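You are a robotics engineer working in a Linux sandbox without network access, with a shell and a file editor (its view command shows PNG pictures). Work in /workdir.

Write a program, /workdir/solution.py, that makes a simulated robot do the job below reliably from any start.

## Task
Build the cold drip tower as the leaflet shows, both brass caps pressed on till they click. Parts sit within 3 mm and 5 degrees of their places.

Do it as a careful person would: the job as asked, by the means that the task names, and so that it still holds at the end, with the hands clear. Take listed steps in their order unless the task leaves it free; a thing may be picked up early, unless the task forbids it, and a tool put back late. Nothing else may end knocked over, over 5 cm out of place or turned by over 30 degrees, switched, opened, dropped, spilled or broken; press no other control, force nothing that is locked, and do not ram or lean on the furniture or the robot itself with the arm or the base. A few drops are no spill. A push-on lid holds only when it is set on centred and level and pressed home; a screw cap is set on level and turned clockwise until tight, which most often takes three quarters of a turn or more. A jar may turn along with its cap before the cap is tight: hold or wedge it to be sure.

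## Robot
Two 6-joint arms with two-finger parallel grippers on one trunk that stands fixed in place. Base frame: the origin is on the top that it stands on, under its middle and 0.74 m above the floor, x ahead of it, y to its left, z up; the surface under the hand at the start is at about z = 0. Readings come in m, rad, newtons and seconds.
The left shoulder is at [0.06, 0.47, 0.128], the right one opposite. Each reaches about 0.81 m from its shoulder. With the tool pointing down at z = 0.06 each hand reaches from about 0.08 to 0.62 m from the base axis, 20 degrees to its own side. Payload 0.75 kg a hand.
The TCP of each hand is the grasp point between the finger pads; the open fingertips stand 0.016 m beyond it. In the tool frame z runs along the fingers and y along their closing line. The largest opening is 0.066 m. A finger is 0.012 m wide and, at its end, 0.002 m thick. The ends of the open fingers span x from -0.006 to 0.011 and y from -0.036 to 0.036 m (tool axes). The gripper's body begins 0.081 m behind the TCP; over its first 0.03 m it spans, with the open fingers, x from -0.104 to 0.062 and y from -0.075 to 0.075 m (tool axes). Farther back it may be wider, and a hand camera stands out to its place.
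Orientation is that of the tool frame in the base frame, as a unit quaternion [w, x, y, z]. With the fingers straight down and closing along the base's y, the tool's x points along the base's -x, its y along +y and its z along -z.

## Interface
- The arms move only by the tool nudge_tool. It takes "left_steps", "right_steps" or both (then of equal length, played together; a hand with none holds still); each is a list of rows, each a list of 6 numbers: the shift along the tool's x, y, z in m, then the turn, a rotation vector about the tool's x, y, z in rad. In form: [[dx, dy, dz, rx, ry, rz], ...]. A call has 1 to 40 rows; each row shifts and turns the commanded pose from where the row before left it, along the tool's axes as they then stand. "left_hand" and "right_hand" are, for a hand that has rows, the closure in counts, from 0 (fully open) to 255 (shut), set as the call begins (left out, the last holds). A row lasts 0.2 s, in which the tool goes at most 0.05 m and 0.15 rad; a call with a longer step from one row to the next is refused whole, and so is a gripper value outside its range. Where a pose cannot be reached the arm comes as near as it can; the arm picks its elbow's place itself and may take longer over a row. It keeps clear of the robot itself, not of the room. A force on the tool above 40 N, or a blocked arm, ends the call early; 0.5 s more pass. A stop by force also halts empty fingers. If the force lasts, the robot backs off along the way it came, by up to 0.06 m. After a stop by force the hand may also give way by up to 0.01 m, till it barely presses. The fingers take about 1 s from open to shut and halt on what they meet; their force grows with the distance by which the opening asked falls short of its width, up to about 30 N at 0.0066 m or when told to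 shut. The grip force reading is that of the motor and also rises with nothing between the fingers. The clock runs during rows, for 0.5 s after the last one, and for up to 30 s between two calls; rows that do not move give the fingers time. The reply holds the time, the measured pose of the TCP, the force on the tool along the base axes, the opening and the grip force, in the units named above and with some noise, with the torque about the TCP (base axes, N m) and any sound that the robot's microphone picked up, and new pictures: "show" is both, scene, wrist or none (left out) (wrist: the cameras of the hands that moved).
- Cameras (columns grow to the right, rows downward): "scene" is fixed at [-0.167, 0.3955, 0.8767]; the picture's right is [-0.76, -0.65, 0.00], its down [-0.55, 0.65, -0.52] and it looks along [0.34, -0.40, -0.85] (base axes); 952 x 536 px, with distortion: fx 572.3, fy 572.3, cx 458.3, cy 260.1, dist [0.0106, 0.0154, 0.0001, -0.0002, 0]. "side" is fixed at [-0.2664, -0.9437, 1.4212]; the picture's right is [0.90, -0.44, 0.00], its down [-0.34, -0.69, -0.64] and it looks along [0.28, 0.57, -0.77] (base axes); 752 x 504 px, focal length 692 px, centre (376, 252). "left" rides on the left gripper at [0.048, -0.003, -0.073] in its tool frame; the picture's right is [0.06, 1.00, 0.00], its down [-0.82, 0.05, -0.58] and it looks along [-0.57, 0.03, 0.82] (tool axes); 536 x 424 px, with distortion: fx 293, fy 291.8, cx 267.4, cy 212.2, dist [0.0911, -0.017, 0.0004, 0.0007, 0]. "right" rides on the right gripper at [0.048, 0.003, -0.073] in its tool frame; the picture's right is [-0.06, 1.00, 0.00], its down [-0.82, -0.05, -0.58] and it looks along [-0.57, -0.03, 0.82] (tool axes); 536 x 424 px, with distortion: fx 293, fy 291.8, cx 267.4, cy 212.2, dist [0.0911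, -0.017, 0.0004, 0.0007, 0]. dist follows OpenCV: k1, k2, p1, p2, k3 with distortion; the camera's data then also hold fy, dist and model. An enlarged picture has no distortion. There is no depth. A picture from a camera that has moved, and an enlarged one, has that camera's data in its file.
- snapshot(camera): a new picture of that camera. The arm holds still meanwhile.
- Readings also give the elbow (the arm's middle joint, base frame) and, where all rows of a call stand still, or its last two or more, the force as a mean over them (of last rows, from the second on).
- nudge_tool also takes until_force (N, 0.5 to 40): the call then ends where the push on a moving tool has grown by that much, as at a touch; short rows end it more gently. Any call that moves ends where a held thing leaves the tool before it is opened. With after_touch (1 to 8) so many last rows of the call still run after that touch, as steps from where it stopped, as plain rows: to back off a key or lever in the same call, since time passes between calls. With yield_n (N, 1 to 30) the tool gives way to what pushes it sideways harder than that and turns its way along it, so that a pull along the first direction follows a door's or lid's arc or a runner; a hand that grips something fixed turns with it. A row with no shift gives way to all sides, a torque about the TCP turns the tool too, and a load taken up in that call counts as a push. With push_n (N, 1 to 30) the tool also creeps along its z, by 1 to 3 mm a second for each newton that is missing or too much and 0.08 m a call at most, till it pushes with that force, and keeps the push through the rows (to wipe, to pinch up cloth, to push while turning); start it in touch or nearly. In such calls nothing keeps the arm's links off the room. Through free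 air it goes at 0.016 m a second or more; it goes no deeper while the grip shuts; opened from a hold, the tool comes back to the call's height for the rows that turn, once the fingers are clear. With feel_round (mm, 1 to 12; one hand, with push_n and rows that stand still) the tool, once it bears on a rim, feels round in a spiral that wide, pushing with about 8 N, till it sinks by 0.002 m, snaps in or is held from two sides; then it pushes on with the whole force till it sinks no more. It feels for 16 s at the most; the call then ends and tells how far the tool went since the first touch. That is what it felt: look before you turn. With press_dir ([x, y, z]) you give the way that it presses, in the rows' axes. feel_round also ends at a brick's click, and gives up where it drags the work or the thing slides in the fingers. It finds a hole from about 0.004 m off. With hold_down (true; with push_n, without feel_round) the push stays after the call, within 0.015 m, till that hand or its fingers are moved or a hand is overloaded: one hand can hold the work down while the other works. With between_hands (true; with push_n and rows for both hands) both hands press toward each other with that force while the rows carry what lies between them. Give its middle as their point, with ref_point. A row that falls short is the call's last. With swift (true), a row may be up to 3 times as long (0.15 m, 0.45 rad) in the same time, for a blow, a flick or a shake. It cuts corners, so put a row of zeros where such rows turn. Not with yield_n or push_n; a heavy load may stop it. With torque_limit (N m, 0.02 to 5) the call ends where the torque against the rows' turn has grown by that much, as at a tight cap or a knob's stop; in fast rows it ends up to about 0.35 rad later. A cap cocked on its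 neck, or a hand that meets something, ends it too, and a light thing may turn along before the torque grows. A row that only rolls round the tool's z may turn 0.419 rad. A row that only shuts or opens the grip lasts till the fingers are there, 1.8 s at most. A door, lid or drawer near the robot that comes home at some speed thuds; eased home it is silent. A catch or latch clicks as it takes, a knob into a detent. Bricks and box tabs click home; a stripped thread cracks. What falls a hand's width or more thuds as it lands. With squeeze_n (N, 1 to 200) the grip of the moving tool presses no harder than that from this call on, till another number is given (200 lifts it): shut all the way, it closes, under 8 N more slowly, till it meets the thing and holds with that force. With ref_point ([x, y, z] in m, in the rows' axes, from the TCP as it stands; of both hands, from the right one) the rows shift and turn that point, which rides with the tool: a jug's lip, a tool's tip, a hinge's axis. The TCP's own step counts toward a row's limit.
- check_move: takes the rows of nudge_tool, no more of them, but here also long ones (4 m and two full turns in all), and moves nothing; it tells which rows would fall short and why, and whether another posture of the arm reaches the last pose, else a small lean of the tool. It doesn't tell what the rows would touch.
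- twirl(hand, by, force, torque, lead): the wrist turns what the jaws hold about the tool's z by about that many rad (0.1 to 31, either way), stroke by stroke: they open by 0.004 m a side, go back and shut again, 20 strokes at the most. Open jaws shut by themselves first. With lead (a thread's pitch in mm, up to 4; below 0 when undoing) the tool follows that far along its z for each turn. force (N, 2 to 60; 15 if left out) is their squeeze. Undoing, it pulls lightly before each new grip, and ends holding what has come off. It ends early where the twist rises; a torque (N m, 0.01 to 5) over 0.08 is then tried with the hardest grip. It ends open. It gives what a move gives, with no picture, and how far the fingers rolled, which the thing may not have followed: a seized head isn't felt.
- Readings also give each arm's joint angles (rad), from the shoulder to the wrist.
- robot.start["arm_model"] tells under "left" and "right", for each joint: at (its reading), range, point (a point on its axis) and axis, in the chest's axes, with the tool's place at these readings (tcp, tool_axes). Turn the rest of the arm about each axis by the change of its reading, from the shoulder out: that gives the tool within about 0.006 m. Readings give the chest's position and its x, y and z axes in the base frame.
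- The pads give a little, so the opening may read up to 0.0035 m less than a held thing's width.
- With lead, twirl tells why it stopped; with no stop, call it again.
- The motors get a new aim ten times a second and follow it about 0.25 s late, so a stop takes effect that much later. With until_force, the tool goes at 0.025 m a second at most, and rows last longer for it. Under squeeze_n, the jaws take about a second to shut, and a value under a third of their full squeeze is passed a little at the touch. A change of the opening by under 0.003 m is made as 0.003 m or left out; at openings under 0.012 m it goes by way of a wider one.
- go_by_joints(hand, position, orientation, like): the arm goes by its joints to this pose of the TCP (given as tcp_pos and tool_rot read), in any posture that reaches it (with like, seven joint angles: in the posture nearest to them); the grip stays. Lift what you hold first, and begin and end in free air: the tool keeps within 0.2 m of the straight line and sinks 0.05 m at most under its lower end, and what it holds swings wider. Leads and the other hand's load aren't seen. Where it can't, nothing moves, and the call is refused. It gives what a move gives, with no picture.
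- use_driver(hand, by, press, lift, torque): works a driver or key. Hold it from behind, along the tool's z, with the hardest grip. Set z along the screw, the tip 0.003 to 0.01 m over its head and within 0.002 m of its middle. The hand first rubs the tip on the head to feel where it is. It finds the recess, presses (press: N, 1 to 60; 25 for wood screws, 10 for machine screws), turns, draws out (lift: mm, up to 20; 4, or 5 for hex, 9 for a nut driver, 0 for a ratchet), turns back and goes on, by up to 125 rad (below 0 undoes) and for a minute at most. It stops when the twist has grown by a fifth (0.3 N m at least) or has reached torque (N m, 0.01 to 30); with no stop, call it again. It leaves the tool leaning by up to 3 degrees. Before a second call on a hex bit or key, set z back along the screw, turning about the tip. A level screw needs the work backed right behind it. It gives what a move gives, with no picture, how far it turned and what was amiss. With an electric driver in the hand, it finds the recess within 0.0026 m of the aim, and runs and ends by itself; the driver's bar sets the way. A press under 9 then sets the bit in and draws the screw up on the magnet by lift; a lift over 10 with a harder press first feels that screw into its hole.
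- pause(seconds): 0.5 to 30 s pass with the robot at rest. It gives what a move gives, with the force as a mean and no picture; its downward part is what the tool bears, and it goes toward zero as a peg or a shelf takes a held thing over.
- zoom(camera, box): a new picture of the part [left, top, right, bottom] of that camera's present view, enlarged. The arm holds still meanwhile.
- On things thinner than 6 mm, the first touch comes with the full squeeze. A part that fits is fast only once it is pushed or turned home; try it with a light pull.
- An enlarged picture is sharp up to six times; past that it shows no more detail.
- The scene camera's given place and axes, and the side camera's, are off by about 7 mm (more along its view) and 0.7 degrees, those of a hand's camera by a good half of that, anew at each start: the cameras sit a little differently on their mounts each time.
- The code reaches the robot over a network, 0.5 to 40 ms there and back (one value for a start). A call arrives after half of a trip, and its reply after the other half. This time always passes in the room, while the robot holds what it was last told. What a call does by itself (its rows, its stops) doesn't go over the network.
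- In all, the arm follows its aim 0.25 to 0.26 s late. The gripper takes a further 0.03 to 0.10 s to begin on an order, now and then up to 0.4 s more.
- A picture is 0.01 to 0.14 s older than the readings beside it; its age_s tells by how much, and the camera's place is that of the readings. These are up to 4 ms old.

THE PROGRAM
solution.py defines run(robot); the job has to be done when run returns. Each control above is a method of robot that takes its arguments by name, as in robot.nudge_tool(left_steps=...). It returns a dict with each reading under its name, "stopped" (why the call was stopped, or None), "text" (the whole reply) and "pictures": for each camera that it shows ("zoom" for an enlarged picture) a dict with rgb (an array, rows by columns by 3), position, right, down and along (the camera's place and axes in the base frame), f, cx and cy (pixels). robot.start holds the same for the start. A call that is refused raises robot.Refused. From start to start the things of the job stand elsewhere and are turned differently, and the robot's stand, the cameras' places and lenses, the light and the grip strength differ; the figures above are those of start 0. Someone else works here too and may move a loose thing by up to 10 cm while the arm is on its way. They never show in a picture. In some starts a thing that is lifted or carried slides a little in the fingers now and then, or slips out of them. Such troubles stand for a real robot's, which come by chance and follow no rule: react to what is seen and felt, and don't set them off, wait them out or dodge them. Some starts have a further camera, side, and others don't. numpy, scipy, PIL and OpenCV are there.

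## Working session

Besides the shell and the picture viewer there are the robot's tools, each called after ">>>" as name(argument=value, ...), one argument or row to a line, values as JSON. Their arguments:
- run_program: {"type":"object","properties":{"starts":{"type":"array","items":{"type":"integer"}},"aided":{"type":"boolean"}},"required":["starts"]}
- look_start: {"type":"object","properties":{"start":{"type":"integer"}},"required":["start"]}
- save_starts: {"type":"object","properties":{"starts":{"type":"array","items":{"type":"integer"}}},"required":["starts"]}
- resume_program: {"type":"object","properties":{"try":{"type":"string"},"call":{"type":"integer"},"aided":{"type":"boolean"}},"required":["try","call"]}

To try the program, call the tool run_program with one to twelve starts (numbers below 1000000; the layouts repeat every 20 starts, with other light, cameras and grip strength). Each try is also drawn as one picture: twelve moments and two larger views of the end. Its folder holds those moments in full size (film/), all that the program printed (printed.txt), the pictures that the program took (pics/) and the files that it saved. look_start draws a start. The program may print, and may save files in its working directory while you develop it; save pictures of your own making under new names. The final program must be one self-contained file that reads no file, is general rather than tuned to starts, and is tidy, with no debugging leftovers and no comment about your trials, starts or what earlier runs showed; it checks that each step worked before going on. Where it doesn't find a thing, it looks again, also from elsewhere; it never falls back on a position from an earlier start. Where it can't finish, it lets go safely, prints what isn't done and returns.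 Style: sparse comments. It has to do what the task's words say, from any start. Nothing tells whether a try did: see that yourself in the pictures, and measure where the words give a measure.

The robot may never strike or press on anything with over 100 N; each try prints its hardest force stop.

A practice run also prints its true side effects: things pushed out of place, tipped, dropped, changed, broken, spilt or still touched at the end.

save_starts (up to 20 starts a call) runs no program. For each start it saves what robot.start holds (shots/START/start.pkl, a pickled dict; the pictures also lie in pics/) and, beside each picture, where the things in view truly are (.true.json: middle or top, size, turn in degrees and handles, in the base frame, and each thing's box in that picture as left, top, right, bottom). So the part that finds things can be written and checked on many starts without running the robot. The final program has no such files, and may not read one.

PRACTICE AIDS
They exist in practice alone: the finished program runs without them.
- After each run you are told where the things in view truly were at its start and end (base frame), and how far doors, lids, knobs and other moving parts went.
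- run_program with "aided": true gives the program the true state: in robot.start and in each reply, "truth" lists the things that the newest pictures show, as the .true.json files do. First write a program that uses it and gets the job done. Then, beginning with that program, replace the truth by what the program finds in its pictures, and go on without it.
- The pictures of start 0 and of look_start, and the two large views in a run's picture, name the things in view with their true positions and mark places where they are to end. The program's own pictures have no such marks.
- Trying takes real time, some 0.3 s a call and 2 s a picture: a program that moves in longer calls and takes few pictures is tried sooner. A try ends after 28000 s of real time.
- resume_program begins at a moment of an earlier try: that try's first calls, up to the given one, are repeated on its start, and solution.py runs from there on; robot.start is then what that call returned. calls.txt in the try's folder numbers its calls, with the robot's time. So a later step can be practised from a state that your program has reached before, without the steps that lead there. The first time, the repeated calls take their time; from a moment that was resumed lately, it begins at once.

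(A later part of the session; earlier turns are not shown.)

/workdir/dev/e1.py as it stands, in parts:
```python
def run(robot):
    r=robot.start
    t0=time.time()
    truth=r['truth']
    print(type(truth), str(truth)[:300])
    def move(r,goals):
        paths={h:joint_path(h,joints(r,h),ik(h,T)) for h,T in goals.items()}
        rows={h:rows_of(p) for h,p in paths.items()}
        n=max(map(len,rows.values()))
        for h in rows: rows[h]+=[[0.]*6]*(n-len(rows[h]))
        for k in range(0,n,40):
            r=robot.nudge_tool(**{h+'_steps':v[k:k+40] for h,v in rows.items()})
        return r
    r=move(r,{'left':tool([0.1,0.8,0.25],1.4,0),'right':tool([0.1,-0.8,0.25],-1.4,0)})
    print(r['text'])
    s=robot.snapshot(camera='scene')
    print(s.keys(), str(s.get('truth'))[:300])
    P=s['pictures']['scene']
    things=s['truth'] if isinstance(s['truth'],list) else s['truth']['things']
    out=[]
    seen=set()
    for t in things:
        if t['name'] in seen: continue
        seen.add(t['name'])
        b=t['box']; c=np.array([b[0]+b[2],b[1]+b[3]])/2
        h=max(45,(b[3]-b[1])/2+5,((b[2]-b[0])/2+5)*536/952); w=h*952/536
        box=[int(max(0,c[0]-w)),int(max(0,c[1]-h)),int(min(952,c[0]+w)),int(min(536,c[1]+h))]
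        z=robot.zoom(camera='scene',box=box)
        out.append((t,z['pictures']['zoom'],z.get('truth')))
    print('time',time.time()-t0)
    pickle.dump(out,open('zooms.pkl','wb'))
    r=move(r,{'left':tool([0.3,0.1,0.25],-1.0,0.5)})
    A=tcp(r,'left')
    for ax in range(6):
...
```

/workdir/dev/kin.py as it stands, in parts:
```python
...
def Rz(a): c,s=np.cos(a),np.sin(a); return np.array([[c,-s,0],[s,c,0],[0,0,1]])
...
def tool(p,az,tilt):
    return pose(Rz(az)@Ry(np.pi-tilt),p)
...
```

>>> run_program(
  starts=[3,5,7,11],
  aided=true,
)

```text
start 3: the program crashed; ended at 5 s after 2 calls; force stops 0; side effects: none; picture: runs/003_start3/film.png
truly, at the start (base frame, m): drip tower base middle [0.338, -0.024, 0.017], turned -44.0 degrees; long dark post middle [0.368, 0.33, 0.064], turned -90.0 degrees; short pale post middle [0.368, -0.31, 0.057], turned -90.0 degrees; wooden deck middle [0.436, 0.265, 0.015], turned -90.0 degrees; long dark post middle [0.368, 0.27, 0.064], turned -90.0 degrees; short pale post middle [0.368, -0.37, 0.057], turned -90.0 degrees; wooden deck middle [0.474, -0.383, 0.014], turned -60.0 degrees; glass carafe middle [0.337, 0.146, 0.04], turned 26.0 degrees; white carafe lid middle [0.253, 0.17, 0.017], turned -90.0 degrees; amber coffee chamber middle [0.303, 0.43, 0.024], turned 1.0 degrees; filter plunger middle [0.293, 0.245, 0.037], turned -90.0 degrees; black chamber lid middle [0.182, 0.236, 0.009], turned -118.0 degrees; blue water glass middle [0.163, -0.144, 0.03], turned 116.0 degrees; drip needle middle [0.261, -0.411, 0.041], turned -54.0 degrees; blue lid middle [0.296, -0.224, 0.017], turned -118.0 degrees; brass cap middle [0.436, 0.142, 0.021], turned -90.0 degrees
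truly, at the end (base frame, m): drip tower base middle [0.338, -0.024, 0.017], turned -44.0 degrees; long dark post middle [0.368, 0.33, 0.064], turned -90.0 degrees; short pale post middle [0.368, -0.31, 0.057], turned -90.0 degrees; wooden deck middle [0.436, 0.265, 0.015], turned -90.0 degrees; long dark post middle [0.368, 0.27, 0.064], turned -90.0 degrees; short pale post middle [0.368, -0.37, 0.057], turned -90.0 degrees; wooden deck middle [0.474, -0.383, 0.014], turned -60.0 degrees; glass carafe middle [0.337, 0.146, 0.04], turned 26.0 degrees; white carafe lid middle [0.253, 0.17, 0.017], turned -90.0 degrees; amber coffee chamber middle [0.303, 0.43, 0.024], turned 1.0 degrees; filter plunger middle [0.293, 0.245, 0.037], turned -90.0 degrees; black chamber lid middle [0.182, 0.236, 0.009], turned -118.0 degrees; blue water glass middle [0.163, -0.144, 0.03], turned 116.0 degrees; drip needle middle [0.261, -0.411, 0.041], turned -54.0 degrees; blue lid middle [0.296, -0.224, 0.017], turned -118.0 degrees; brass cap middle [0.436, 0.142, 0.021], turned -90.0 degrees
<class 'list'> [{'name': 'drip tower base', 'centre': [0.338, -0.024, 0.017], 'size': [0.2, 0.1, 0.033], 'yaw': -44.0, 'tilt': 0, 'foot_top_z': [0.0, 0.033]}, {'name': 'long dark post', 'centre': [0.368, 0.33, 0.064], 'size': [0.022, 0.022, 0.107], 'yaw': -90.0, 'tilt': 0, 'foot_top_z': [0.01, 0.117]}, {'name': 's
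clock: 4.6
left_tcp_pos: [0.2094, 0.7853, 0.2333]
left_tool_rot: [-0.01, -0.56, 0.828, -0.017]
left_ft_force: [1.6, 3.2, 0.8]
left_moment: [0.04, -0.05, 0.01]
left_width: 0.066
left_finger_force: 0.1
left_joint angles: [-1.138, -0.012, 0.0, 1.569, 0.019, 1.62, 0.049]
left_elbow: [0.0827, 0.521, 0.4291]
left hand out of reach, approached as far as the arm can: row 20 (row 20: the arm would meet the robot's body; short by 0.014 m and 0.017 rad)
right_tcp_pos: [0.3299, -0.7319, 0.2333]
right_tool_rot: [-0.015, 0.48, 0.877, 0.016]
right_ft_force: [4.3, -3.8, 1.5]
right_moment: [0.08, 0.07, 0.0]
right_width: 0.066
right_finger_force: 0.1
right_joint angles: [-0.784, 0.082, 0.0, 1.454, 0.024, 1.646, 0.22]
right_elbow: [0.1191, -0.529, 0.422]
left joints allow a turn about the tool's z of: [2.967, -2.967]
right joints allow a turn about the tool's z of: [2.793, -3.142]
chest position: [0.0001, -0.0001, 0.1279]
chest axes: [[1.0, 0.0, 0.0], [0.0, 1.0, 0.0], [0.0, 0.0, 1.0]]
dict_keys(['stopped', 'text', 'taken', 'truth', 'pictures']) [{'name': 'drip tower base', 'centre': [0.338, -0.024, 0.017], 'size': [0.2, 0.1, 0.033], 'yaw': -44.0, 'tilt': 0, 'foot_top_z': [0.0, 0.033]}, {'name': 'long dark post', 'centre': [0.368, 0.33, 0.064], 'size': [0.022, 0.022, 0.107], 'yaw': -90.0, 'tilt': 0, 'foot_top_z': [0.01, 0.117]}, {'name': 's
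Traceback (most recent call last):
  File "solution.py", line 80, in run
    b=t['box']; c=np.array([b[0]+b[2],b[1]+b[3]])/2
      ~^^^^^^^
KeyError: 'box'

start 5: the program crashed; ended at 5 s after 2 calls; force stops 0; side effects: none; picture: runs/003_start5/film.png
truly, at the start (base frame, m): drip tower base middle [0.305, -0.037, 0.017], turned 89.0 degrees; long dark post middle [0.368, 0.33, 0.064], turned -90.0 degrees; short pale post middle [0.368, -0.31, 0.057], turned -90.0 degrees; wooden deck middle [0.436, 0.265, 0.015], turned -90.0 degrees; long dark post middle [0.368, 0.27, 0.064], turned -90.0 degrees; short pale post middle [0.368, -0.37, 0.057], turned -90.0 degrees; wooden deck middle [0.481, -0.398, 0.011], turned 60.0 degrees; glass carafe middle [0.363, 0.17, 0.04], turned -90.0 degrees; white carafe lid middle [0.258, 0.132, 0.017], turned 47.0 degrees; amber coffee chamber middle [0.228, 0.431, 0.024], turned 0.0 degrees; filter plunger middle [0.308, 0.312, 0.037], turned -25.0 degrees; black chamber lid middle [0.183, 0.304, 0.009], turned -45.0 degrees; blue water glass middle [0.173, -0.142, 0.03], turned -64.0 degrees; drip needle middle [0.337, -0.232, 0.051], turned -11.0 degrees; blue lid middle [0.263, -0.404, 0.017], turned 134.0 degrees; brass cap middle [0.436, 0.142, 0.021], turned -90.0 degrees
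truly, at the end (base frame, m): drip tower base middle [0.305, -0.037, 0.017], turned 89.0 degrees; long dark post middle [0.368, 0.33, 0.064], turned -90.0 degrees; short pale post middle [0.368, -0.31, 0.057], turned -90.0 degrees; wooden deck middle [0.436, 0.265, 0.015], turned -90.0 degrees; long dark post middle [0.368, 0.27, 0.064], turned -90.0 degrees; short pale post middle [0.368, -0.37, 0.057], turned -90.0 degrees; wooden deck middle [0.481, -0.398, 0.011], turned 60.0 degrees; glass carafe middle [0.363, 0.17, 0.04], turned -90.0 degrees; white carafe lid middle [0.258, 0.132, 0.017], turned 47.0 degrees; amber coffee chamber middle [0.228, 0.431, 0.024], turned 0.0 degrees; filter plunger middle [0.308, 0.312, 0.037], turned -25.0 degrees; black chamber lid middle [0.183, 0.304, 0.009], turned -45.0 degrees; blue water glass middle [0.173, -0.142, 0.03], turned -64.0 degrees; drip needle middle [0.337, -0.232, 0.051], turned -11.0 degrees; blue lid middle [0.263, -0.404, 0.017], turned 134.0 degrees; brass cap middle [0.436, 0.142, 0.021], turned -90.0 degrees
<class 'list'> [{'name': 'drip tower base', 'centre': [0.305, -0.037, 0.017], 'size': [0.2, 0.1, 0.033], 'yaw': 89.0, 'tilt': 0, 'foot_top_z': [0.0, 0.033]}, {'name': 'long dark post', 'centre': [0.368, 0.33, 0.064], 'size': [0.022, 0.022, 0.107], 'yaw': -90.0, 'tilt': 0, 'foot_top_z': [0.01, 0.117]}, {'name': 'sh
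clock: 5.0
left_tcp_pos: [0.2093, 0.7848, 0.2375]
left_tool_rot: [-0.015, -0.567, 0.823, -0.02]
left_ft_force: [2.1, 4.3, 2.2]
left_moment: [-0.1, 0.01, 0.01]
left_width: 0.066
left_finger_force: 0.1
left_joint angles: [-1.138, -0.005, 0.0, 1.546, 0.019, 1.648, 0.068]
left_elbow: [0.084, 0.523, 0.428]
left hand out of reach, approached as far as the arm can: row 22 (row 22: the arm would meet the robot's body; short by 0.014 m and 0.017 rad)
right_tcp_pos: [0.2097, -0.7841, 0.2327]
right_tool_rot: [-0.013, 0.566, 0.824, 0.02]
right_ft_force: [2.5, -3.7, 0.9]
right_moment: [-0.03, -0.04, -0.03]
right_width: 0.066
right_finger_force: 0.0
right_joint angles: [-1.138, -0.01, 0.0, 1.569, 0.019, 1.625, 0.065]
right_elbow: [0.084, -0.5212, 0.4288]
right hand out of reach, approached as far as the arm can: row 22 (row 22: the arm would meet the robot's body; short by 0.016 m and 0.035 rad)
left joints allow a turn about the tool's z of: [2.967, -2.967]
right joints allow a turn about the tool's z of: [2.967, -2.967]
chest position: [-0.0001, 0.0001, 0.1281]
chest axes: [[1.0, 0.0, 0.0], [0.0, 1.0, 0.0], [0.0, 0.0, 1.0]]
dict_keys(['stopped', 'text', 'taken', 'truth', 'pictures']) [{'name': 'drip tower base', 'centre': [0.305, -0.037, 0.017], 'size': [0.2, 0.1, 0.033], 'yaw': 89.0, 'tilt': 0, 'foot_top_z': [0.0, 0.033]}, {'name': 'long dark post', 'centre': [0.368, 0.33, 0.064], 'size': [0.022, 0.022, 0.107], 'yaw': -90.0, 'tilt': 0, 'foot_top_z': [0.01, 0.117]}, {'name': 'sh
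Traceback (most recent call last):
  File "solution.py", line 80, in run
    b=t['box']; c=np.array([b[0]+b[2],b[1]+b[3]])/2
      ~^^^^^^^
KeyError: 'box'

start 7: the program crashed; ended at 5 s after 2 calls; force stops 0; side effects: none; picture: runs/003_start7/film.png
truly, at the start (base frame, m): drip tower base middle [0.298, -0.017, 0.017], turned 143.0 degrees; long dark post middle [0.368, 0.33, 0.064], turned -90.0 degrees; short pale post middle [0.368, -0.31, 0.057], turned -90.0 degrees; wooden deck middle [0.427, 0.346, 0.015], turned 91.0 degrees; long dark post middle [0.368, 0.27, 0.064], turned -90.0 degrees; short pale post middle [0.368, -0.37, 0.057], turned -90.0 degrees; wooden deck middle [0.436, -0.305, 0.015], turned -90.0 degrees; glass carafe middle [0.325, 0.155, 0.04], turned 25.0 degrees; white carafe lid middle [0.234, 0.179, 0.017], turned 115.0 degrees; amber coffee chamber middle [0.293, 0.325, 0.037], turned -90.0 degrees; filter plunger middle [0.31, 0.259, 0.037], turned 57.0 degrees; black chamber lid middle [0.204, 0.311, 0.017], turned 116.0 degrees; blue water glass middle [0.271, -0.197, 0.04], turned 139.0 degrees; drip needle middle [0.397, -0.158, 0.051], turned 27.0 degrees; blue lid middle [0.286, -0.379, 0.017], turned 11.0 degrees; brass cap middle [0.436, 0.142, 0.021], turned -90.0 degrees
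truly, at the end (base frame, m): drip tower base middle [0.298, -0.017, 0.017], turned 143.0 degrees; long dark post middle [0.368, 0.33, 0.064], turned -90.0 degrees; short pale post middle [0.368, -0.31, 0.057], turned -90.0 degrees; wooden deck middle [0.427, 0.346, 0.015], turned 91.0 degrees; long dark post middle [0.368, 0.27, 0.064], turned -90.0 degrees; short pale post middle [0.368, -0.37, 0.057], turned -90.0 degrees; wooden deck middle [0.436, -0.305, 0.015], turned -90.0 degrees; glass carafe middle [0.325, 0.155, 0.04], turned 25.0 degrees; white carafe lid middle [0.234, 0.179, 0.017], turned 115.0 degrees; amber coffee chamber middle [0.293, 0.325, 0.037], turned -90.0 degrees; filter plunger middle [0.31, 0.259, 0.037], turned 57.0 degrees; black chamber lid middle [0.204, 0.311, 0.017], turned 116.0 degrees; blue water glass middle [0.271, -0.197, 0.04], turned 139.0 degrees; drip needle middle [0.397, -0.158, 0.051], turned 27.0 degrees; blue lid middle [0.286, -0.379, 0.017], turned 11.0 degrees; brass cap middle [0.436, 0.142, 0.021], turned -90.0 degrees
<class 'list'> [{'name': 'drip tower base', 'centre': [0.298, -0.017, 0.017], 'size': [0.2, 0.1, 0.033], 'yaw': 143.0, 'tilt': 0, 'foot_top_z': [0.0, 0.033]}, {'name': 'long dark post', 'centre': [0.368, 0.33, 0.064], 'size': [0.022, 0.022, 0.107], 'yaw': -90.0, 'tilt': 0, 'foot_top_z': [0.01, 0.117]}, {'name': 's
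clock: 4.7
left_tcp_pos: [0.2083, 0.7848, 0.233]
left_tool_rot: [-0.012, -0.561, 0.827, -0.017]
left_ft_force: [1.5, 4.6, 1.5]
left_moment: [0.01, -0.05, -0.01]
left_width: 0.066
left_finger_force: 0.0
left_joint angles: [-1.14, -0.014, 0.0, 1.571, 0.016, 1.623, 0.054]
left_elbow: [0.0831, 0.5211, 0.4293]
left hand out of reach, approached as far as the arm can: row 20 (row 20: the arm would meet the robot's body; short by 0.015 m and 0.035 rad)
right_tcp_pos: [0.3119, -0.7326, 0.2433]
right_tool_rot: [-0.02, 0.494, 0.869, 0.018]
right_ft_force: [3.8, -4.4, 1.9]
right_moment: [0.09, 0.01, -0.04]
right_width: 0.066
right_finger_force: 0.1
right_joint angles: [-0.819, 0.049, 0.0, 1.463, 0.023, 1.681, 0.216]
right_elbow: [0.1108, -0.524, 0.4248]
left joints allow a turn about the tool's z of: [2.967, -2.967]
right joints allow a turn about the tool's z of: [2.793, -3.142]
chest position: [-0.0001, -0.0002, 0.128]
chest axes: [[1.0, 0.0, 0.0], [0.0, 1.0, 0.0], [0.0, 0.0, 1.0]]
dict_keys(['stopped', 'text', 'taken', 'truth', 'pictures']) [{'name': 'drip tower base', 'centre': [0.298, -0.017, 0.017], 'size': [0.2, 0.1, 0.033], 'yaw': 143.0, 'tilt': 0, 'foot_top_z': [0.0, 0.033]}, {'name': 'long dark post', 'centre': [0.368, 0.33, 0.064], 'size': [0.022, 0.022, 0.107], 'yaw': -90.0, 'tilt': 0, 'foot_top_z': [0.01, 0.117]}, {'name': 's
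Traceback (most recent call last):
  File "solution.py", line 80, in run
    b=t['box']; c=np.array([b[0]+b[2],b[1]+b[3]])/2
      ~^^^^^^^
KeyError: 'box'

start 11: the program crashed; ended at 5 s after 2 calls; force stops 0; side effects: none; picture: runs/003_start11/film.png
truly, at the start (base frame, m): drip tower base middle [0.265, -0.014, 0.017], turned -64.0 degrees; long dark post middle [0.361, 0.339, 0.064], turned -88.0 degrees; short pale post middle [0.368, -0.31, 0.057], turned -90.0 degrees; wooden deck middle [0.432, 0.277, 0.015], turned -88.0 degrees; long dark post middle [0.364, 0.279, 0.064], turned -88.0 degrees; short pale post middle [0.368, -0.37, 0.057], turned -90.0 degrees; wooden deck middle [0.436, -0.305, 0.015], turned -90.0 degrees; glass carafe middle [0.362, 0.179, 0.04], turned -88.0 degrees; white carafe lid middle [0.183, 0.223, 0.012], turned 179.0 degrees; amber coffee chamber middle [0.296, 0.313, 0.037], turned -89.0 degrees; filter plunger middle [0.291, 0.227, 0.037], turned -88.0 degrees; black chamber lid middle [0.211, 0.299, 0.017], turned 103.0 degrees; blue water glass middle [0.268, -0.22, 0.04], turned -90.0 degrees; drip needle middle [0.33, -0.378, 0.051], turned -173.0 degrees; blue lid middle [0.268, -0.33, 0.017], turned -90.0 degrees; brass cap middle [0.39, 0.107, 0.01], turned -1.0 degrees
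truly, at the end (base frame, m): drip tower base middle [0.265, -0.014, 0.017], turned -64.0 degrees; long dark post middle [0.361, 0.339, 0.064], turned -88.0 degrees; short pale post middle [0.368, -0.31, 0.057], turned -90.0 degrees; wooden deck middle [0.432, 0.277, 0.015], turned -88.0 degrees; long dark post middle [0.364, 0.279, 0.064], turned -88.0 degrees; short pale post middle [0.368, -0.37, 0.057], turned -90.0 degrees; wooden deck middle [0.436, -0.305, 0.015], turned -90.0 degrees; glass carafe middle [0.362, 0.179, 0.04], turned -88.0 degrees; white carafe lid middle [0.183, 0.223, 0.012], turned 179.0 degrees; amber coffee chamber middle [0.296, 0.313, 0.037], turned -89.0 degrees; filter plunger middle [0.291, 0.227, 0.037], turned -88.0 degrees; black chamber lid middle [0.211, 0.299, 0.017], turned 103.0 degrees; blue water glass middle [0.268, -0.22, 0.04], turned -90.0 degrees; drip needle middle [0.33, -0.378, 0.051], turned -173.0 degrees; blue lid middle [0.268, -0.33, 0.017], turned -90.0 degrees; brass cap middle [0.39, 0.107, 0.01], turned -1.0 degrees
<class 'list'> [{'name': 'drip tower base', 'centre': [0.265, -0.014, 0.017], 'size': [0.2, 0.1, 0.033], 'yaw': -64.0, 'tilt': 0, 'foot_top_z': [0.0, 0.033]}, {'name': 'long dark post', 'centre': [0.361, 0.339, 0.064], 'size': [0.022, 0.022, 0.107], 'yaw': -88.0, 'tilt': 0, 'foot_top_z': [0.01, 0.117]}, {'name': '
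clock: 4.7
left_tcp_pos: [0.2085, 0.7849, 0.2336]
left_tool_rot: [-0.01, -0.562, 0.827, -0.018]
left_ft_force: [1.9, 4.2, 1.1]
left_moment: [0.09, -0.05, 0.02]
left_width: 0.0659
left_finger_force: 0.1
left_joint angles: [-1.141, -0.014, 0.0, 1.571, 0.021, 1.621, 0.051]
left_elbow: [0.083, 0.5199, 0.4289]
left hand out of reach, approached as far as the arm can: row 19 (row 19: the arm would meet the robot's body; short by 0.01 m and 0.017 rad)
right_tcp_pos: [0.3103, -0.7372, 0.233]
right_tool_rot: [-0.013, 0.486, 0.874, 0.016]
right_ft_force: [3.6, -3.3, 2.1]
right_moment: [-0.03, 0.0, -0.01]
right_width: 0.0659
right_finger_force: 0.0
right_joint angles: [-0.831, 0.045, 0.0, 1.499, 0.023, 1.632, 0.187]
right_elbow: [0.109, -0.5241, 0.425]
left joints allow a turn about the tool's z of: [2.967, -2.967]
right joints allow a turn about the tool's z of: [2.793, -3.142]
chest position: [-0.0, -0.0001, 0.1279]
chest axes: [[1.0, 0.0, 0.0], [0.0, 1.0, 0.0], [0.0, 0.0, 1.0]]
dict_keys(['stopped', 'text', 'taken', 'truth', 'pictures']) [{'name': 'drip tower base', 'centre': [0.265, -0.014, 0.017], 'size': [0.2, 0.1, 0.033], 'yaw': -64.0, 'tilt': 0, 'foot_top_z': [0.0, 0.033]}, {'name': 'long dark post', 'centre': [0.361, 0.339, 0.064], 'size': [0.022, 0.022, 0.107], 'yaw': -88.0, 'tilt': 0, 'foot_top_z': [0.01, 0.117]}, {'name': '
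Traceback (most recent call last):
  File "solution.py", line 80, in run
    b=t['box']; c=np.array([b[0]+b[2],b[1]+b[3]])/2
      ~^^^^^^^
KeyError: 'box'
```

```bash
cd /workdir; ls runs runs/*start3; cat runs/*start3/printed.txt | cut -c1-200
```

```text
runs:
002_start7
003_start11
003_start3
003_start5
003_start7

runs/003_start3:
calls.txt
film
film.png
pics
printed.txt
solution.py
<class 'list'> [{'name': 'drip tower base', 'centre': [0.338, -0.024, 0.017], 'size': [0.2, 0.1, 0.033], 'yaw': -44.0, 'tilt': 0, 'foot_top_z': [0.0, 0.033]}, {'name': 'long dark post', 'centre': [0.3
clock: 4.6
left_tcp_pos: [0.2094, 0.7853, 0.2333]
left_tool_rot: [-0.01, -0.56, 0.828, -0.017]
left_ft_force: [1.6, 3.2, 0.8]
left_moment: [0.04, -0.05, 0.01]
left_width: 0.066
left_finger_force: 0.1
left_joint angles: [-1.138, -0.012, 0.0, 1.569, 0.019, 1.62, 0.049]
left_elbow: [0.0827, 0.521, 0.4291]
left hand out of reach, approached as far as the arm can: row 20 (row 20: the arm would meet the robot's body; short by 0.014 m and 0.017 rad)
right_tcp_pos: [0.3299, -0.7319, 0.2333]
right_tool_rot: [-0.015, 0.48, 0.877, 0.016]
right_ft_force: [4.3, -3.8, 1.5]
right_moment: [0.08, 0.07, 0.0]
right_width: 0.066
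right_finger_force: 0.1
right_joint angles: [-0.784, 0.082, 0.0, 1.454, 0.024, 1.646, 0.22]
right_elbow: [0.1191, -0.529, 0.422]
left joints allow a turn about the tool's z of: [2.967, -2.967]
right joints allow a turn about the tool's z of: [2.793, -3.142]
chest position: [0.0001, -0.0001, 0.1279]
chest axes: [[1.0, 0.0, 0.0], [0.0, 1.0, 0.0], [0.0, 0.0, 1.0]]
dict_keys(['stopped', 'text', 'taken', 'truth', 'pictures']) [{'name': 'drip tower base', 'centre': [0.338, -0.024, 0.017], 'size': [0.2, 0.1, 0.033], 'yaw': -44.0, 'tilt': 0, 'foot_top_z': [0.0, 0.03
Traceback (most recent call last):
  File "solution.py", line 80, in run
    b=t['box']; c=np.array([b[0]+b[2],b[1]+b[3]])/2
      ~^^^^^^^
KeyError: 'box'
```

```bash
cd /workdir; python3 - <<'EOF'
s=open('dev/e1.py').read()
s=s.replace("print(type(truth), str(truth)[:300])","import builtins; LOG=open('log.txt','w'); print=lambda *a: builtins.print(*a,file=LOG,flush=True)")
s=s.replace("tool([0.1,0.8,0.25],1.4,0)","tool([0.27,0.72,0.25],0.9,0)").replace("tool([0.1,-0.8,0.25],-1.4,0)","tool([0.27,-0.72,0.25],-0.9,0)")
s=s.replace("b=t['box']; c=np.array([b[0]+b[2],b[1]+b[3]])/2","X=np.c_[P['right'],P['down'],P['along']].T@(t['centre']-P['position']); c=X[:2]/X[2]*P['f']+[P['cx'],P['cy']]")
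s=s.replace("h=max(45,(b[3]-b[1])/2+5,((b[2]-b[0])/2+5)*536/952); w=h*952/536","h=max(45,max(t['size'])*0.45*P['f']/X[2]); w=h*952/536")
open('dev/e1.py','w').write(s)
EOF
cat dev/kin.py dev/e1.py > solution.py
```

```text
(no output)
```

>>> run_program(
  starts=[3,7],
  aided=true,
)

```text
start 3: the program ran to its end; ended at 78 s after 112 calls; force stops 0; side effects: none; picture: runs/004_start3/film.png
truly, at the start (base frame, m): drip tower base middle [0.338, -0.024, 0.017], turned -44.0 degrees; long dark post middle [0.368, 0.33, 0.064], turned -90.0 degrees; short pale post middle [0.368, -0.31, 0.057], turned -90.0 degrees; wooden deck middle [0.436, 0.265, 0.015], turned -90.0 degrees; long dark post middle [0.368, 0.27, 0.064], turned -90.0 degrees; short pale post middle [0.368, -0.37, 0.057], turned -90.0 degrees; wooden deck middle [0.474, -0.383, 0.014], turned -60.0 degrees; glass carafe middle [0.337, 0.146, 0.04], turned 26.0 degrees; white carafe lid middle [0.253, 0.17, 0.017], turned -90.0 degrees; amber coffee chamber middle [0.303, 0.43, 0.024], turned 1.0 degrees; filter plunger middle [0.293, 0.245, 0.037], turned -90.0 degrees; black chamber lid middle [0.182, 0.236, 0.009], turned -118.0 degrees; blue water glass middle [0.163, -0.144, 0.03], turned 116.0 degrees; drip needle middle [0.261, -0.411, 0.041], turned -54.0 degrees; blue lid middle [0.296, -0.224, 0.017], turned -118.0 degrees; brass cap middle [0.436, 0.142, 0.021], turned -90.0 degrees
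truly, at the end (base frame, m): drip tower base middle [0.338, -0.024, 0.017], turned -44.0 degrees; long dark post middle [0.368, 0.33, 0.064], turned -90.0 degrees; short pale post middle [0.368, -0.31, 0.057], turned -90.0 degrees; wooden deck middle [0.436, 0.265, 0.015], turned -90.0 degrees; long dark post middle [0.368, 0.27, 0.064], turned -90.0 degrees; short pale post middle [0.368, -0.37, 0.057], turned -90.0 degrees; wooden deck middle [0.474, -0.383, 0.014], turned -60.0 degrees; glass carafe middle [0.337, 0.146, 0.04], turned 26.0 degrees; white carafe lid middle [0.253, 0.17, 0.017], turned -90.0 degrees; amber coffee chamber middle [0.303, 0.43, 0.024], turned 1.0 degrees; filter plunger middle [0.293, 0.245, 0.037], turned -90.0 degrees; black chamber lid middle [0.182, 0.236, 0.009], turned -118.0 degrees; blue water glass middle [0.163, -0.144, 0.03], turned 116.0 degrees; drip needle middle [0.261, -0.411, 0.041], turned -54.0 degrees; blue lid middle [0.296, -0.224, 0.017], turned -118.0 degrees; brass cap middle [0.436, 0.142, 0.021], turned -90.0 degrees

start 7: the program ran to its end; ended at 79 s after 112 calls; force stops 0; side effects: none; picture: runs/004_start7/film.png
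truly, at the start (base frame, m): drip tower base middle [0.298, -0.017, 0.017], turned 143.0 degrees; long dark post middle [0.368, 0.33, 0.064], turned -90.0 degrees; short pale post middle [0.368, -0.31, 0.057], turned -90.0 degrees; wooden deck middle [0.427, 0.346, 0.015], turned 91.0 degrees; long dark post middle [0.368, 0.27, 0.064], turned -90.0 degrees; short pale post middle [0.368, -0.37, 0.057], turned -90.0 degrees; wooden deck middle [0.436, -0.305, 0.015], turned -90.0 degrees; glass carafe middle [0.325, 0.155, 0.04], turned 25.0 degrees; white carafe lid middle [0.234, 0.179, 0.017], turned 115.0 degrees; amber coffee chamber middle [0.293, 0.325, 0.037], turned -90.0 degrees; filter plunger middle [0.31, 0.259, 0.037], turned 57.0 degrees; black chamber lid middle [0.204, 0.311, 0.017], turned 116.0 degrees; blue water glass middle [0.271, -0.197, 0.04], turned 139.0 degrees; drip needle middle [0.397, -0.158, 0.051], turned 27.0 degrees; blue lid middle [0.286, -0.379, 0.017], turned 11.0 degrees; brass cap middle [0.436, 0.142, 0.021], turned -90.0 degrees
truly, at the end (base frame, m): drip tower base middle [0.298, -0.017, 0.017], turned 143.0 degrees; long dark post middle [0.368, 0.33, 0.064], turned -90.0 degrees; short pale post middle [0.368, -0.31, 0.057], turned -90.0 degrees; wooden deck middle [0.427, 0.346, 0.015], turned 91.0 degrees; long dark post middle [0.368, 0.27, 0.064], turned -90.0 degrees; short pale post middle [0.368, -0.37, 0.057], turned -90.0 degrees; wooden deck middle [0.436, -0.305, 0.015], turned -90.0 degrees; glass carafe middle [0.325, 0.155, 0.04], turned 25.0 degrees; white carafe lid middle [0.234, 0.179, 0.017], turned 115.0 degrees; amber coffee chamber middle [0.293, 0.325, 0.037], turned -90.0 degrees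; filter plunger middle [0.31, 0.259, 0.037], turned 57.0 degrees; black chamber lid middle [0.204, 0.311, 0.017], turned 116.0 degrees; blue water glass middle [0.271, -0.197, 0.04], turned 139.0 degrees; drip needle middle [0.397, -0.158, 0.051], turned 27.0 degrees; blue lid middle [0.286, -0.379, 0.017], turned 11.0 degrees; brass cap middle [0.436, 0.142, 0.021], turned -90.0 degrees
```

```bash
cd /workdir; ls runs runs/004_start3; grep time runs/004_start*/log.txt; tail -97 runs/004_start3/log.txt | cut -c1-200 | head -50
```

```text
runs:
002_start7
003_start11
003_start3
003_start5
003_start7
004_start3
004_start7

runs/004_start3:
calls.txt
film
film.png
log.txt
pics
printed.txt
solution.py
zooms.pkl
runs/004_start3/log.txt:time 23.017780303955078
runs/004_start3/log.txt:time 99.42332243919373
runs/004_start7/log.txt:time 22.17917799949646
runs/004_start7/log.txt:time 100.01494860649109
0 1 [-0.1 -1.4 -0.1] [3. 1. 2.] [-0.5, 1.5, 0.2] [1.007, -0.031, 0.0, 1.635, -0.033, 1.063, 0.021]
0 1 [-0.7 -1.5 -0. ] [ 3. -4.  2.] [0.1, -0.2, 0.4] [1.007, -0.031, 0.0, 1.635, -0.033, 1.061, 0.021]
0 1 [-0.7 -1.6  0.5] [ 3. -4.  2.] [0.5, -1.4, 2.1] [1.009, -0.031, 0.0, 1.637, -0.033, 1.058, 0.021]
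0 1 [ 1.  -1.6  1.9] [3. 1. 2.] [1.2, -1.7, 1.1] [1.009, -0.031, 0.0, 1.642, -0.033, 1.056, 0.021]
0 1 [ 2.1 -2.   3.1] [2. 1. 2.] [0.8, -1.5, 2.3] [1.009, -0.031, 0.0, 1.648, -0.033, 1.054, 0.021]
0 1 [ 3.4 -2.   4.5] [4. 5. 4.] [0.9, -3.4, 1.7] [1.009, -0.031, 0.0, 1.653, -0.033, 1.051, 0.021]
0 1 [ 4.8 -2.2  5.9] [4. 9. 4.] [1.9, -1.9, 2.4] [1.009, -0.031, 0.0, 1.658, -0.033, 1.051, 0.021]
0 1 [ 5.9 -2.5  6.3] [ 3. 13.  3.] [2.4, -2.6, 2.1] [1.009, -0.031, 0.0, 1.662, -0.033, 1.051, 0.021]
0 -1 [ 6.1 -2.5  6.4] [ 3. 13.  3.] [1.5, -3.3, 1.5] [1.009, -0.031, 0.0, 1.662, -0.033, 1.051, 0.021]
0 -1 [ 6.1 -2.5  6.4] [ 3. 13.  3.] [1.5, -1.4, 0.0] [1.009, -0.031, 0.0, 1.662, -0.033, 1.049, 0.021]
0 -1 [ 6.  -2.6  6.3] [ 3. 13.  3.] [0.1, 1.5, -1.7] [1.009, -0.031, 0.0, 1.662, -0.033, 1.049, 0.021]
0 -1 [ 5.8 -2.6  6.2] [ 2. 11.  3.] [-0.6, 1.4, -2.4] [1.009, -0.031, 0.0, 1.662, -0.033, 1.049, 0.021]
0 -1 [ 3.4 -2.4  4.1] [3. 3. 4.] [-1.8, 1.9, -2.3] [1.009, -0.031, 0.0, 1.653, -0.033, 1.051, 0.021]
0 -1 [ 2.6 -2.4  4. ] [3. 3. 4.] [-2.5, 2.4, -2.5] [1.011, -0.031, 0.0, 1.651, -0.033, 1.051, 0.021]
0 -1 [ 0.7 -2.3  1.7] [ 3. -1.  5.] [-2.3, 2.5, -1.1] [1.011, -0.031, 0.0, 1.644, -0.033, 1.054, 0.021]
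0 -1 [-0.5 -2.4  0.9] [ 3. -4.  3.] [-2.7, 4.3, -2.1] [1.011, -0.03, 0.0, 1.639, -0.033, 1.056, 0.021]
1 1 [-0.7 -2.4  0.7] [ 4. -4.  5.] [-1.2, 4.0, -2.4] [1.011, -0.03, 0.0, 1.637, -0.033, 1.056, 0.021]
1 1 [-0.8 -2.3  0.6] [ 3. -3.  8.] [-2.4, 3.3, -2.3] [1.011, -0.03, 0.0, 1.637, -0.033, 1.058, 0.017]
1 1 [-1.  -1.1  0.8] [ 3. -3.  8.] [-1.5, 2.4, -1.9] [1.007, -0.03, 0.0, 1.637, -0.031, 1.058, 0.014]
1 1 [-1.2 -0.1  0.7] [ 3. -3.  8.] [-2.4, 3.2, -2.3] [1.004, -0.03, 0.0, 1.635, -0.03, 1.058, 0.01]
1 1 [-1.2  1.4  0.7] [ 3. -3.  8.] [-2.3, 1.3, -1.5] [1.0, -0.03, 0.0, 1.635, -0.03, 1.058, 0.007]
1 1 [-1.3  2.5  0.6] [ 2. -3.  5.] [-1.6, 2.1, -1.1] [0.997, -0.03, 0.0, 1.635, -0.026, 1.058, 0.003]
1 1 [-1.4  2.7  0.6] [ 3. -6.  5.] [-2.0, 1.6, -1.2] [0.995, -0.03, 0.0, 1.634, -0.026, 1.058, 0.002]
1 1 [-1.5  3.9  0.7] [ 3. -6.  5.] [-2.3, 2.8, -2.1] [0.991, -0.03, 0.0, 1.634, -0.024, 1.058, -0.002]
1 -1 [-1.6  3.9  0.6] [ 3. -6.  5.] [-1.6, 0.7, -0.3] [0.991, -0.03, 0.0, 1.634, -0.024, 1.058, -0.002]
1 -1 [-1.7  4.   0.6] [ 3. -6.  5.] [-0.8, 2.9, -1.7] [0.991, -0.028, 0.0, 1.634, -0.024, 1.058, -0.002]
1 -1 [-1.8  3.3  0.5] [ 4. -4.  5.] [-0.9, 1.9, -0.1] [0.993, -0.028, 0.0, 1.634, -0.024, 1.059, 0.0]
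1 -1 [-1.8  2.6  0.5] [ 3. -6.  5.] [-0.1, 2.2, -1.0] [0.997, -0.028, 0.0, 1.632, -0.026, 1.059, 0.003]
1 -1 [-2.   1.5  0.3] [ 3. -6.  5.] [-0.9, 1.8, -0.3] [0.998, -0.028, 0.0, 1.632, -0.028, 1.059, 0.007]
1 -1 [-1.9  0.5  0.4] [ 3. -6.  5.] [0.2, 1.9, 0.0] [1.002, -0.028, 0.0, 1.632, -0.03, 1.059, 0.009]
1 -1 [-2.2 -0.7  0.4] [ 3. -6.  5.] [-1.1, 1.3, -0.9] [1.005, -0.028, 0.0, 1.632, -0.031, 1.059, 0.012]
1 -1 [-2.3 -2.1  0.7] [ 3. -6.  7.] [-0.6, 1.9, -1.5] [1.009, -0.028, 0.0, 1.632, -0.033, 1.059, 0.017]
2 1 [-2.3 -2.1  0.7] [ 3. -6.  7.] [-0.4, 1.4, -0.2] [1.009, -0.028, 0.0, 1.632, -0.033, 1.059, 0.017]
2 1 [-2.3 -2.2  1. ] [ 3. -6.  7.] [-0.5, 1.1, -0.2] [1.009, -0.026, 0.0, 1.632, -0.033, 1.059, 0.017]
2 1 [-2.2 -2.   1.1] [ 3. -6.  7.] [-1.5, 1.1, 1.3] [1.009, -0.026, 0.0, 1.632, -0.033, 1.056, 0.017]
2 1 [-3.1 -2.2  1.8] [ 3. -6.  7.] [-0.4, 0.7, 1.4] [1.009, -0.024, 0.0, 1.632, -0.033, 1.054, 0.017]
2 1 [-2.7 -2.2  3. ] [ 3. -6.  5.] [0.3, 0.4, 0.9] [1.009, -0.023, 0.0, 1.632, -0.033, 1.052, 0.017]
2 1 [-3.1 -2.4  4. ] [ 2. -7.  5.] [0.3, 1.1, 1.9] [1.009, -0.019, 0.0, 1.632, -0.033, 1.049, 0.017]
2 1 [-3.3 -2.5  5.1] [ 3. -6.  5.] [0.8, 0.4, 1.2] [1.009, -0.017, 0.0, 1.632, -0.033, 1.047, 0.019]
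2 1 [-3.5 -2.4  5.7] [ 4. -9.  6.] [0.7, -0.2, 2.0] [1.009, -0.017, 0.0, 1.634, -0.033, 1.044, 0.019]
2 -1 [-3.3 -2.4  5.9] [ 3. -6.  6.] [0.0, 0.6, 0.9] [1.009, -0.017, 0.0, 1.634, -0.033, 1.044, 0.019]
2 -1 [-3.3 -2.4  6. ] [ 3. -6.  6.] [-1.0, 0.8, 0.1] [1.009, -0.017, 0.0, 1.634, -0.033, 1.044, 0.019]
2 -1 [-3.2 -2.5  6. ] [ 3. -6.  6.] [-0.7, 0.1, -0.1] [1.009, -0.017, 0.0, 1.634, -0.033, 1.044, 0.019]
2 -1 [-3.  -2.5  6.1] [ 3. -6.  7.] [0.0, 1.1, 0.4] [1.009, -0.017, 0.0, 1.635, -0.033, 1.044, 0.019]
2 -1 [-2.5 -2.6  5.8] [ 3. -3.  8.] [-0.4, 1.1, 0.4] [1.009, -0.017, 0.0, 1.635, -0.033, 1.047, 0.019]
2 -1 [-2.1 -2.6  5.9] [ 3. -1.  7.] [0.9, -0.1, -0.4] [1.009, -0.017, 0.0, 1.635, -0.033, 1.049, 0.019]
2 -1 [-1.1 -2.6  6.1] [4. 3. 7.] [-0.7, 0.5, -1.3] [1.011, -0.017, 0.0, 1.634, -0.033, 1.052, 0.019]
2 -1 [-0.7 -2.6  6. ] [2. 5. 6.] [0.0, 1.0, -1.2] [1.011, -0.017, 0.0, 1.634, -0.033, 1.056, 0.019]
3 1 [-0.8 -2.6  5.9] [3. 6. 9.] [0.7, 0.2, -0.6] [1.011, -0.017, 0.0, 1.634, -0.033, 1.056, 0.019]
3 1 [-0.9 -3.7  5.7] [13.  6. 11.] [0.2, -0.6, -0.5] [1.007, -0.017, 0.0, 1.634, -0.021, 1.056, 0.005]
```

```bash
cd /workdir; cat > dev/t2.py <<'EOF'
import pickle,cv2,numpy as np,sys
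for run in ('004_start3','004_start7'):
    Z=pickle.load(open(f'../runs/{run}/zooms.pkl','rb'))
    ims=[]
    for t,P,_ in Z:
        im=P['rgb'][:,:,::-1]
        X=np.c_[P['right'],P['down'],P['along']].T@(t['centre']-P['position'])
        print(t['name'],im.shape,P['f'],round(X[2]/P['f']*1e3,3))
        h,w=im.shape[:2]
        c=np.ascontiguousarray(cv2.resize(im[:,w//2-h//2:w//2+h//2],(400,400),interpolation=cv2.INTER_AREA))
        c=(255*(c/255.)**0.7).astype(np.uint8)
        cv2.putText(c,t['name'],(5,20),0,0.6,(0,255,255),1)
        ims.append(c)
    ims=ims[1:13]
    while len(ims)<12: ims.append(ims[0]*0)
    cv2.imwrite(f'../v/z{run}.png',np.vstack([np.hstack(ims[k:k+4]) for k in (0,4,8)]))
EOF
cd dev; python3 t2.py | head -14
```

```text
drip tower base (537, 952, 3) 3508.1 0.337
long dark post (537, 952, 3) 4362.6 0.215
short pale post (537, 952, 3) 4353.6 0.313
wooden deck (537, 952, 3) 3532.8 0.294
glass carafe (537, 952, 3) 4358.1 0.242
white carafe lid (537, 952, 3) 4355.9 0.232
amber coffee chamber (537, 952, 3) 4362.6 0.197
filter plunger (537, 952, 3) 4360.4 0.222
black chamber lid (537, 952, 3) 4366.6 0.214
blue water glass (537, 952, 3) 4355.9 0.268
drip needle (537, 952, 3) 4355.9 0.318
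blue lid (537, 952, 3) 4353.6 0.297
brass cap (537, 952, 3) 4360.4 0.256
drip tower base (537, 952, 3) 3142.5 0.337
```

View /workdir/v/z004_start3.png

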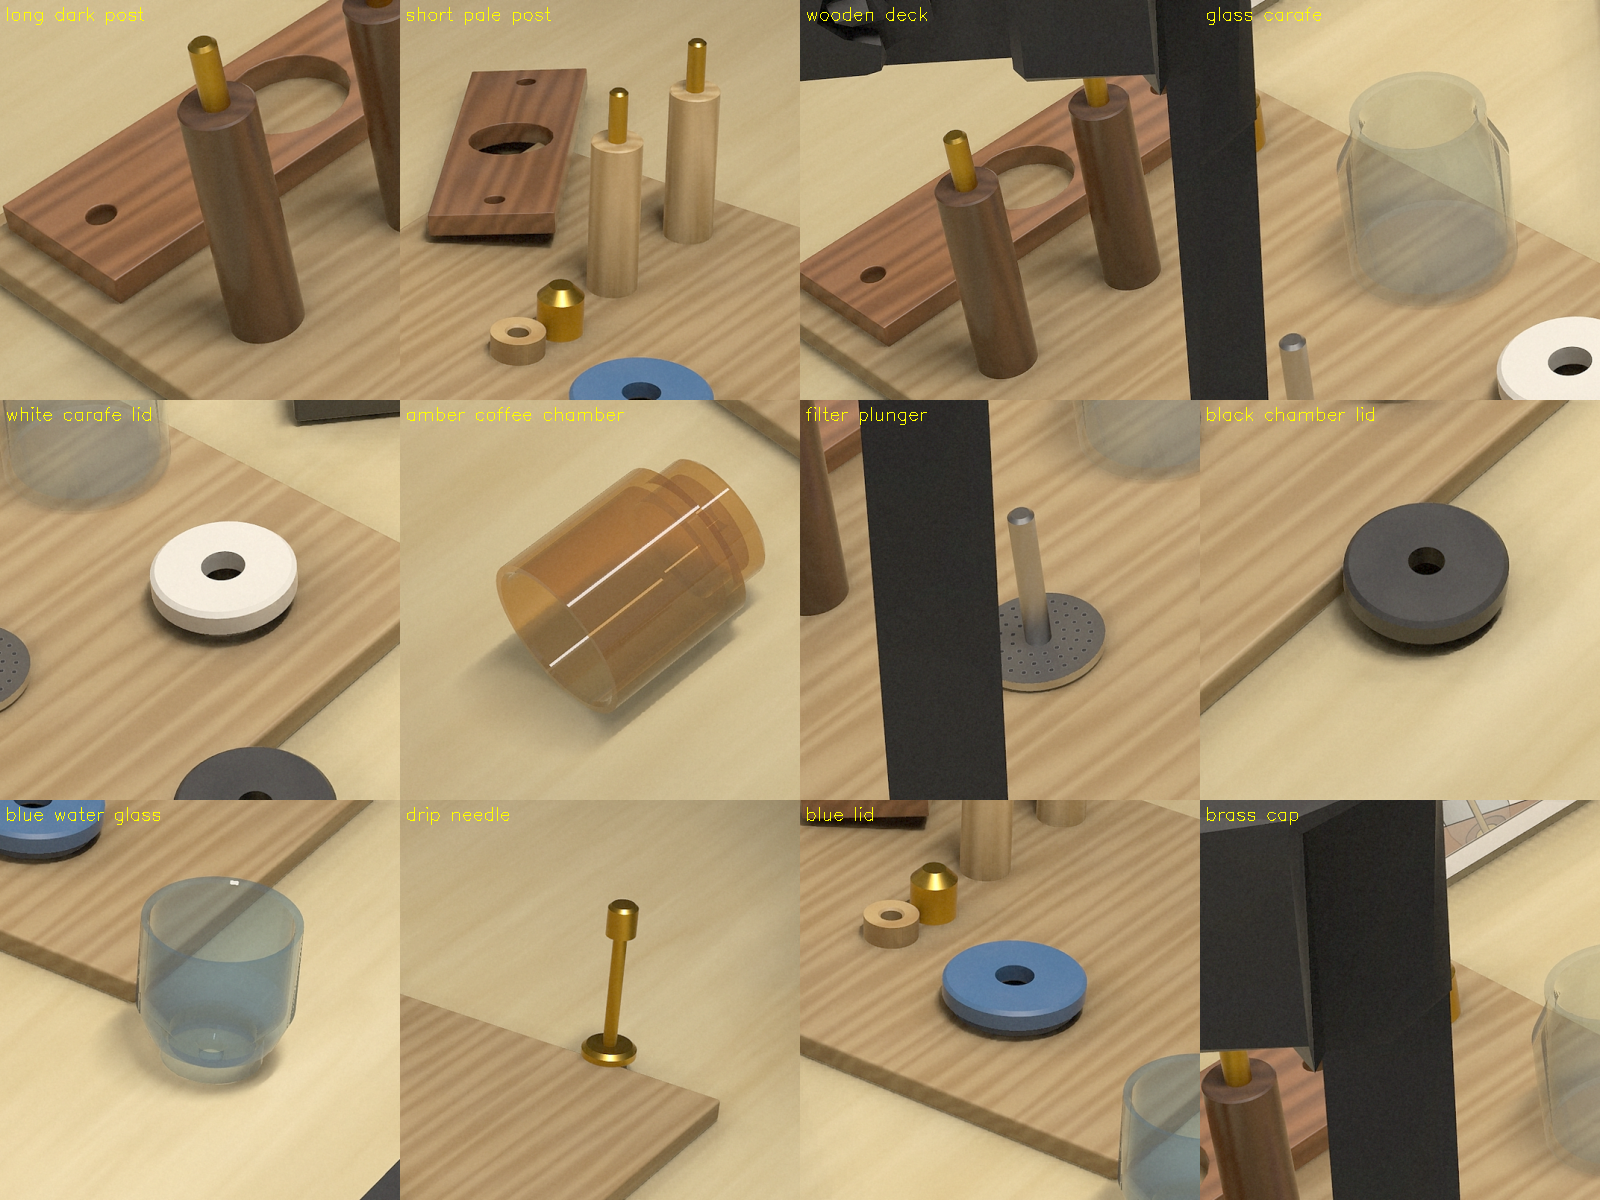

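```bash
cd /workdir; cat > dev/t3.py <<'EOF'
import pickle,cv2,numpy as np,sys
from kin import *
def rect(P,o,ex,ey,w,h,s):
    u,v=np.meshgrid((np.arange(int(w*s))/s-w/2)/1e3,(h/2-np.arange(int(h*s))/s)/1e3)
    X=o+u[...,None]*ex+v[...,None]*ey
    X=(X-P['position'])@np.c_[P['right'],P['down'],P['along']]
    m=(X[...,:2]/X[...,2:]*P['f']+[P['cx'],P['cy']]).astype(np.float32)
    im=cv2.remap(np.ascontiguousarray(P['rgb'][:,:,::-1]),m[...,0],m[...,1],cv2.INTER_CUBIC)
    im=(255*(im/255.)**0.7).astype(np.uint8)
    return im
if __name__=='__main__':
  ims=[]
  for run in ('004_start3','004_start7'):
    Z=pickle.load(open(f'../runs/{run}/zooms.pkl','rb'))
    t,P,_=Z[0]
    R=Rz(np.radians(t['yaw']))
    ims.append(rect(P,np.r_[t['centre'][:2],0.018],R[:,0],R[:,1],260,160,4))
    cv2.imwrite('../v/b'+run+'.png',P['rgb'][:,:,::-1])
  cv2.imwrite('../v/a.png',np.vstack(ims))
EOF
cd dev; python3 t3.py
```

```text
(no output)
```

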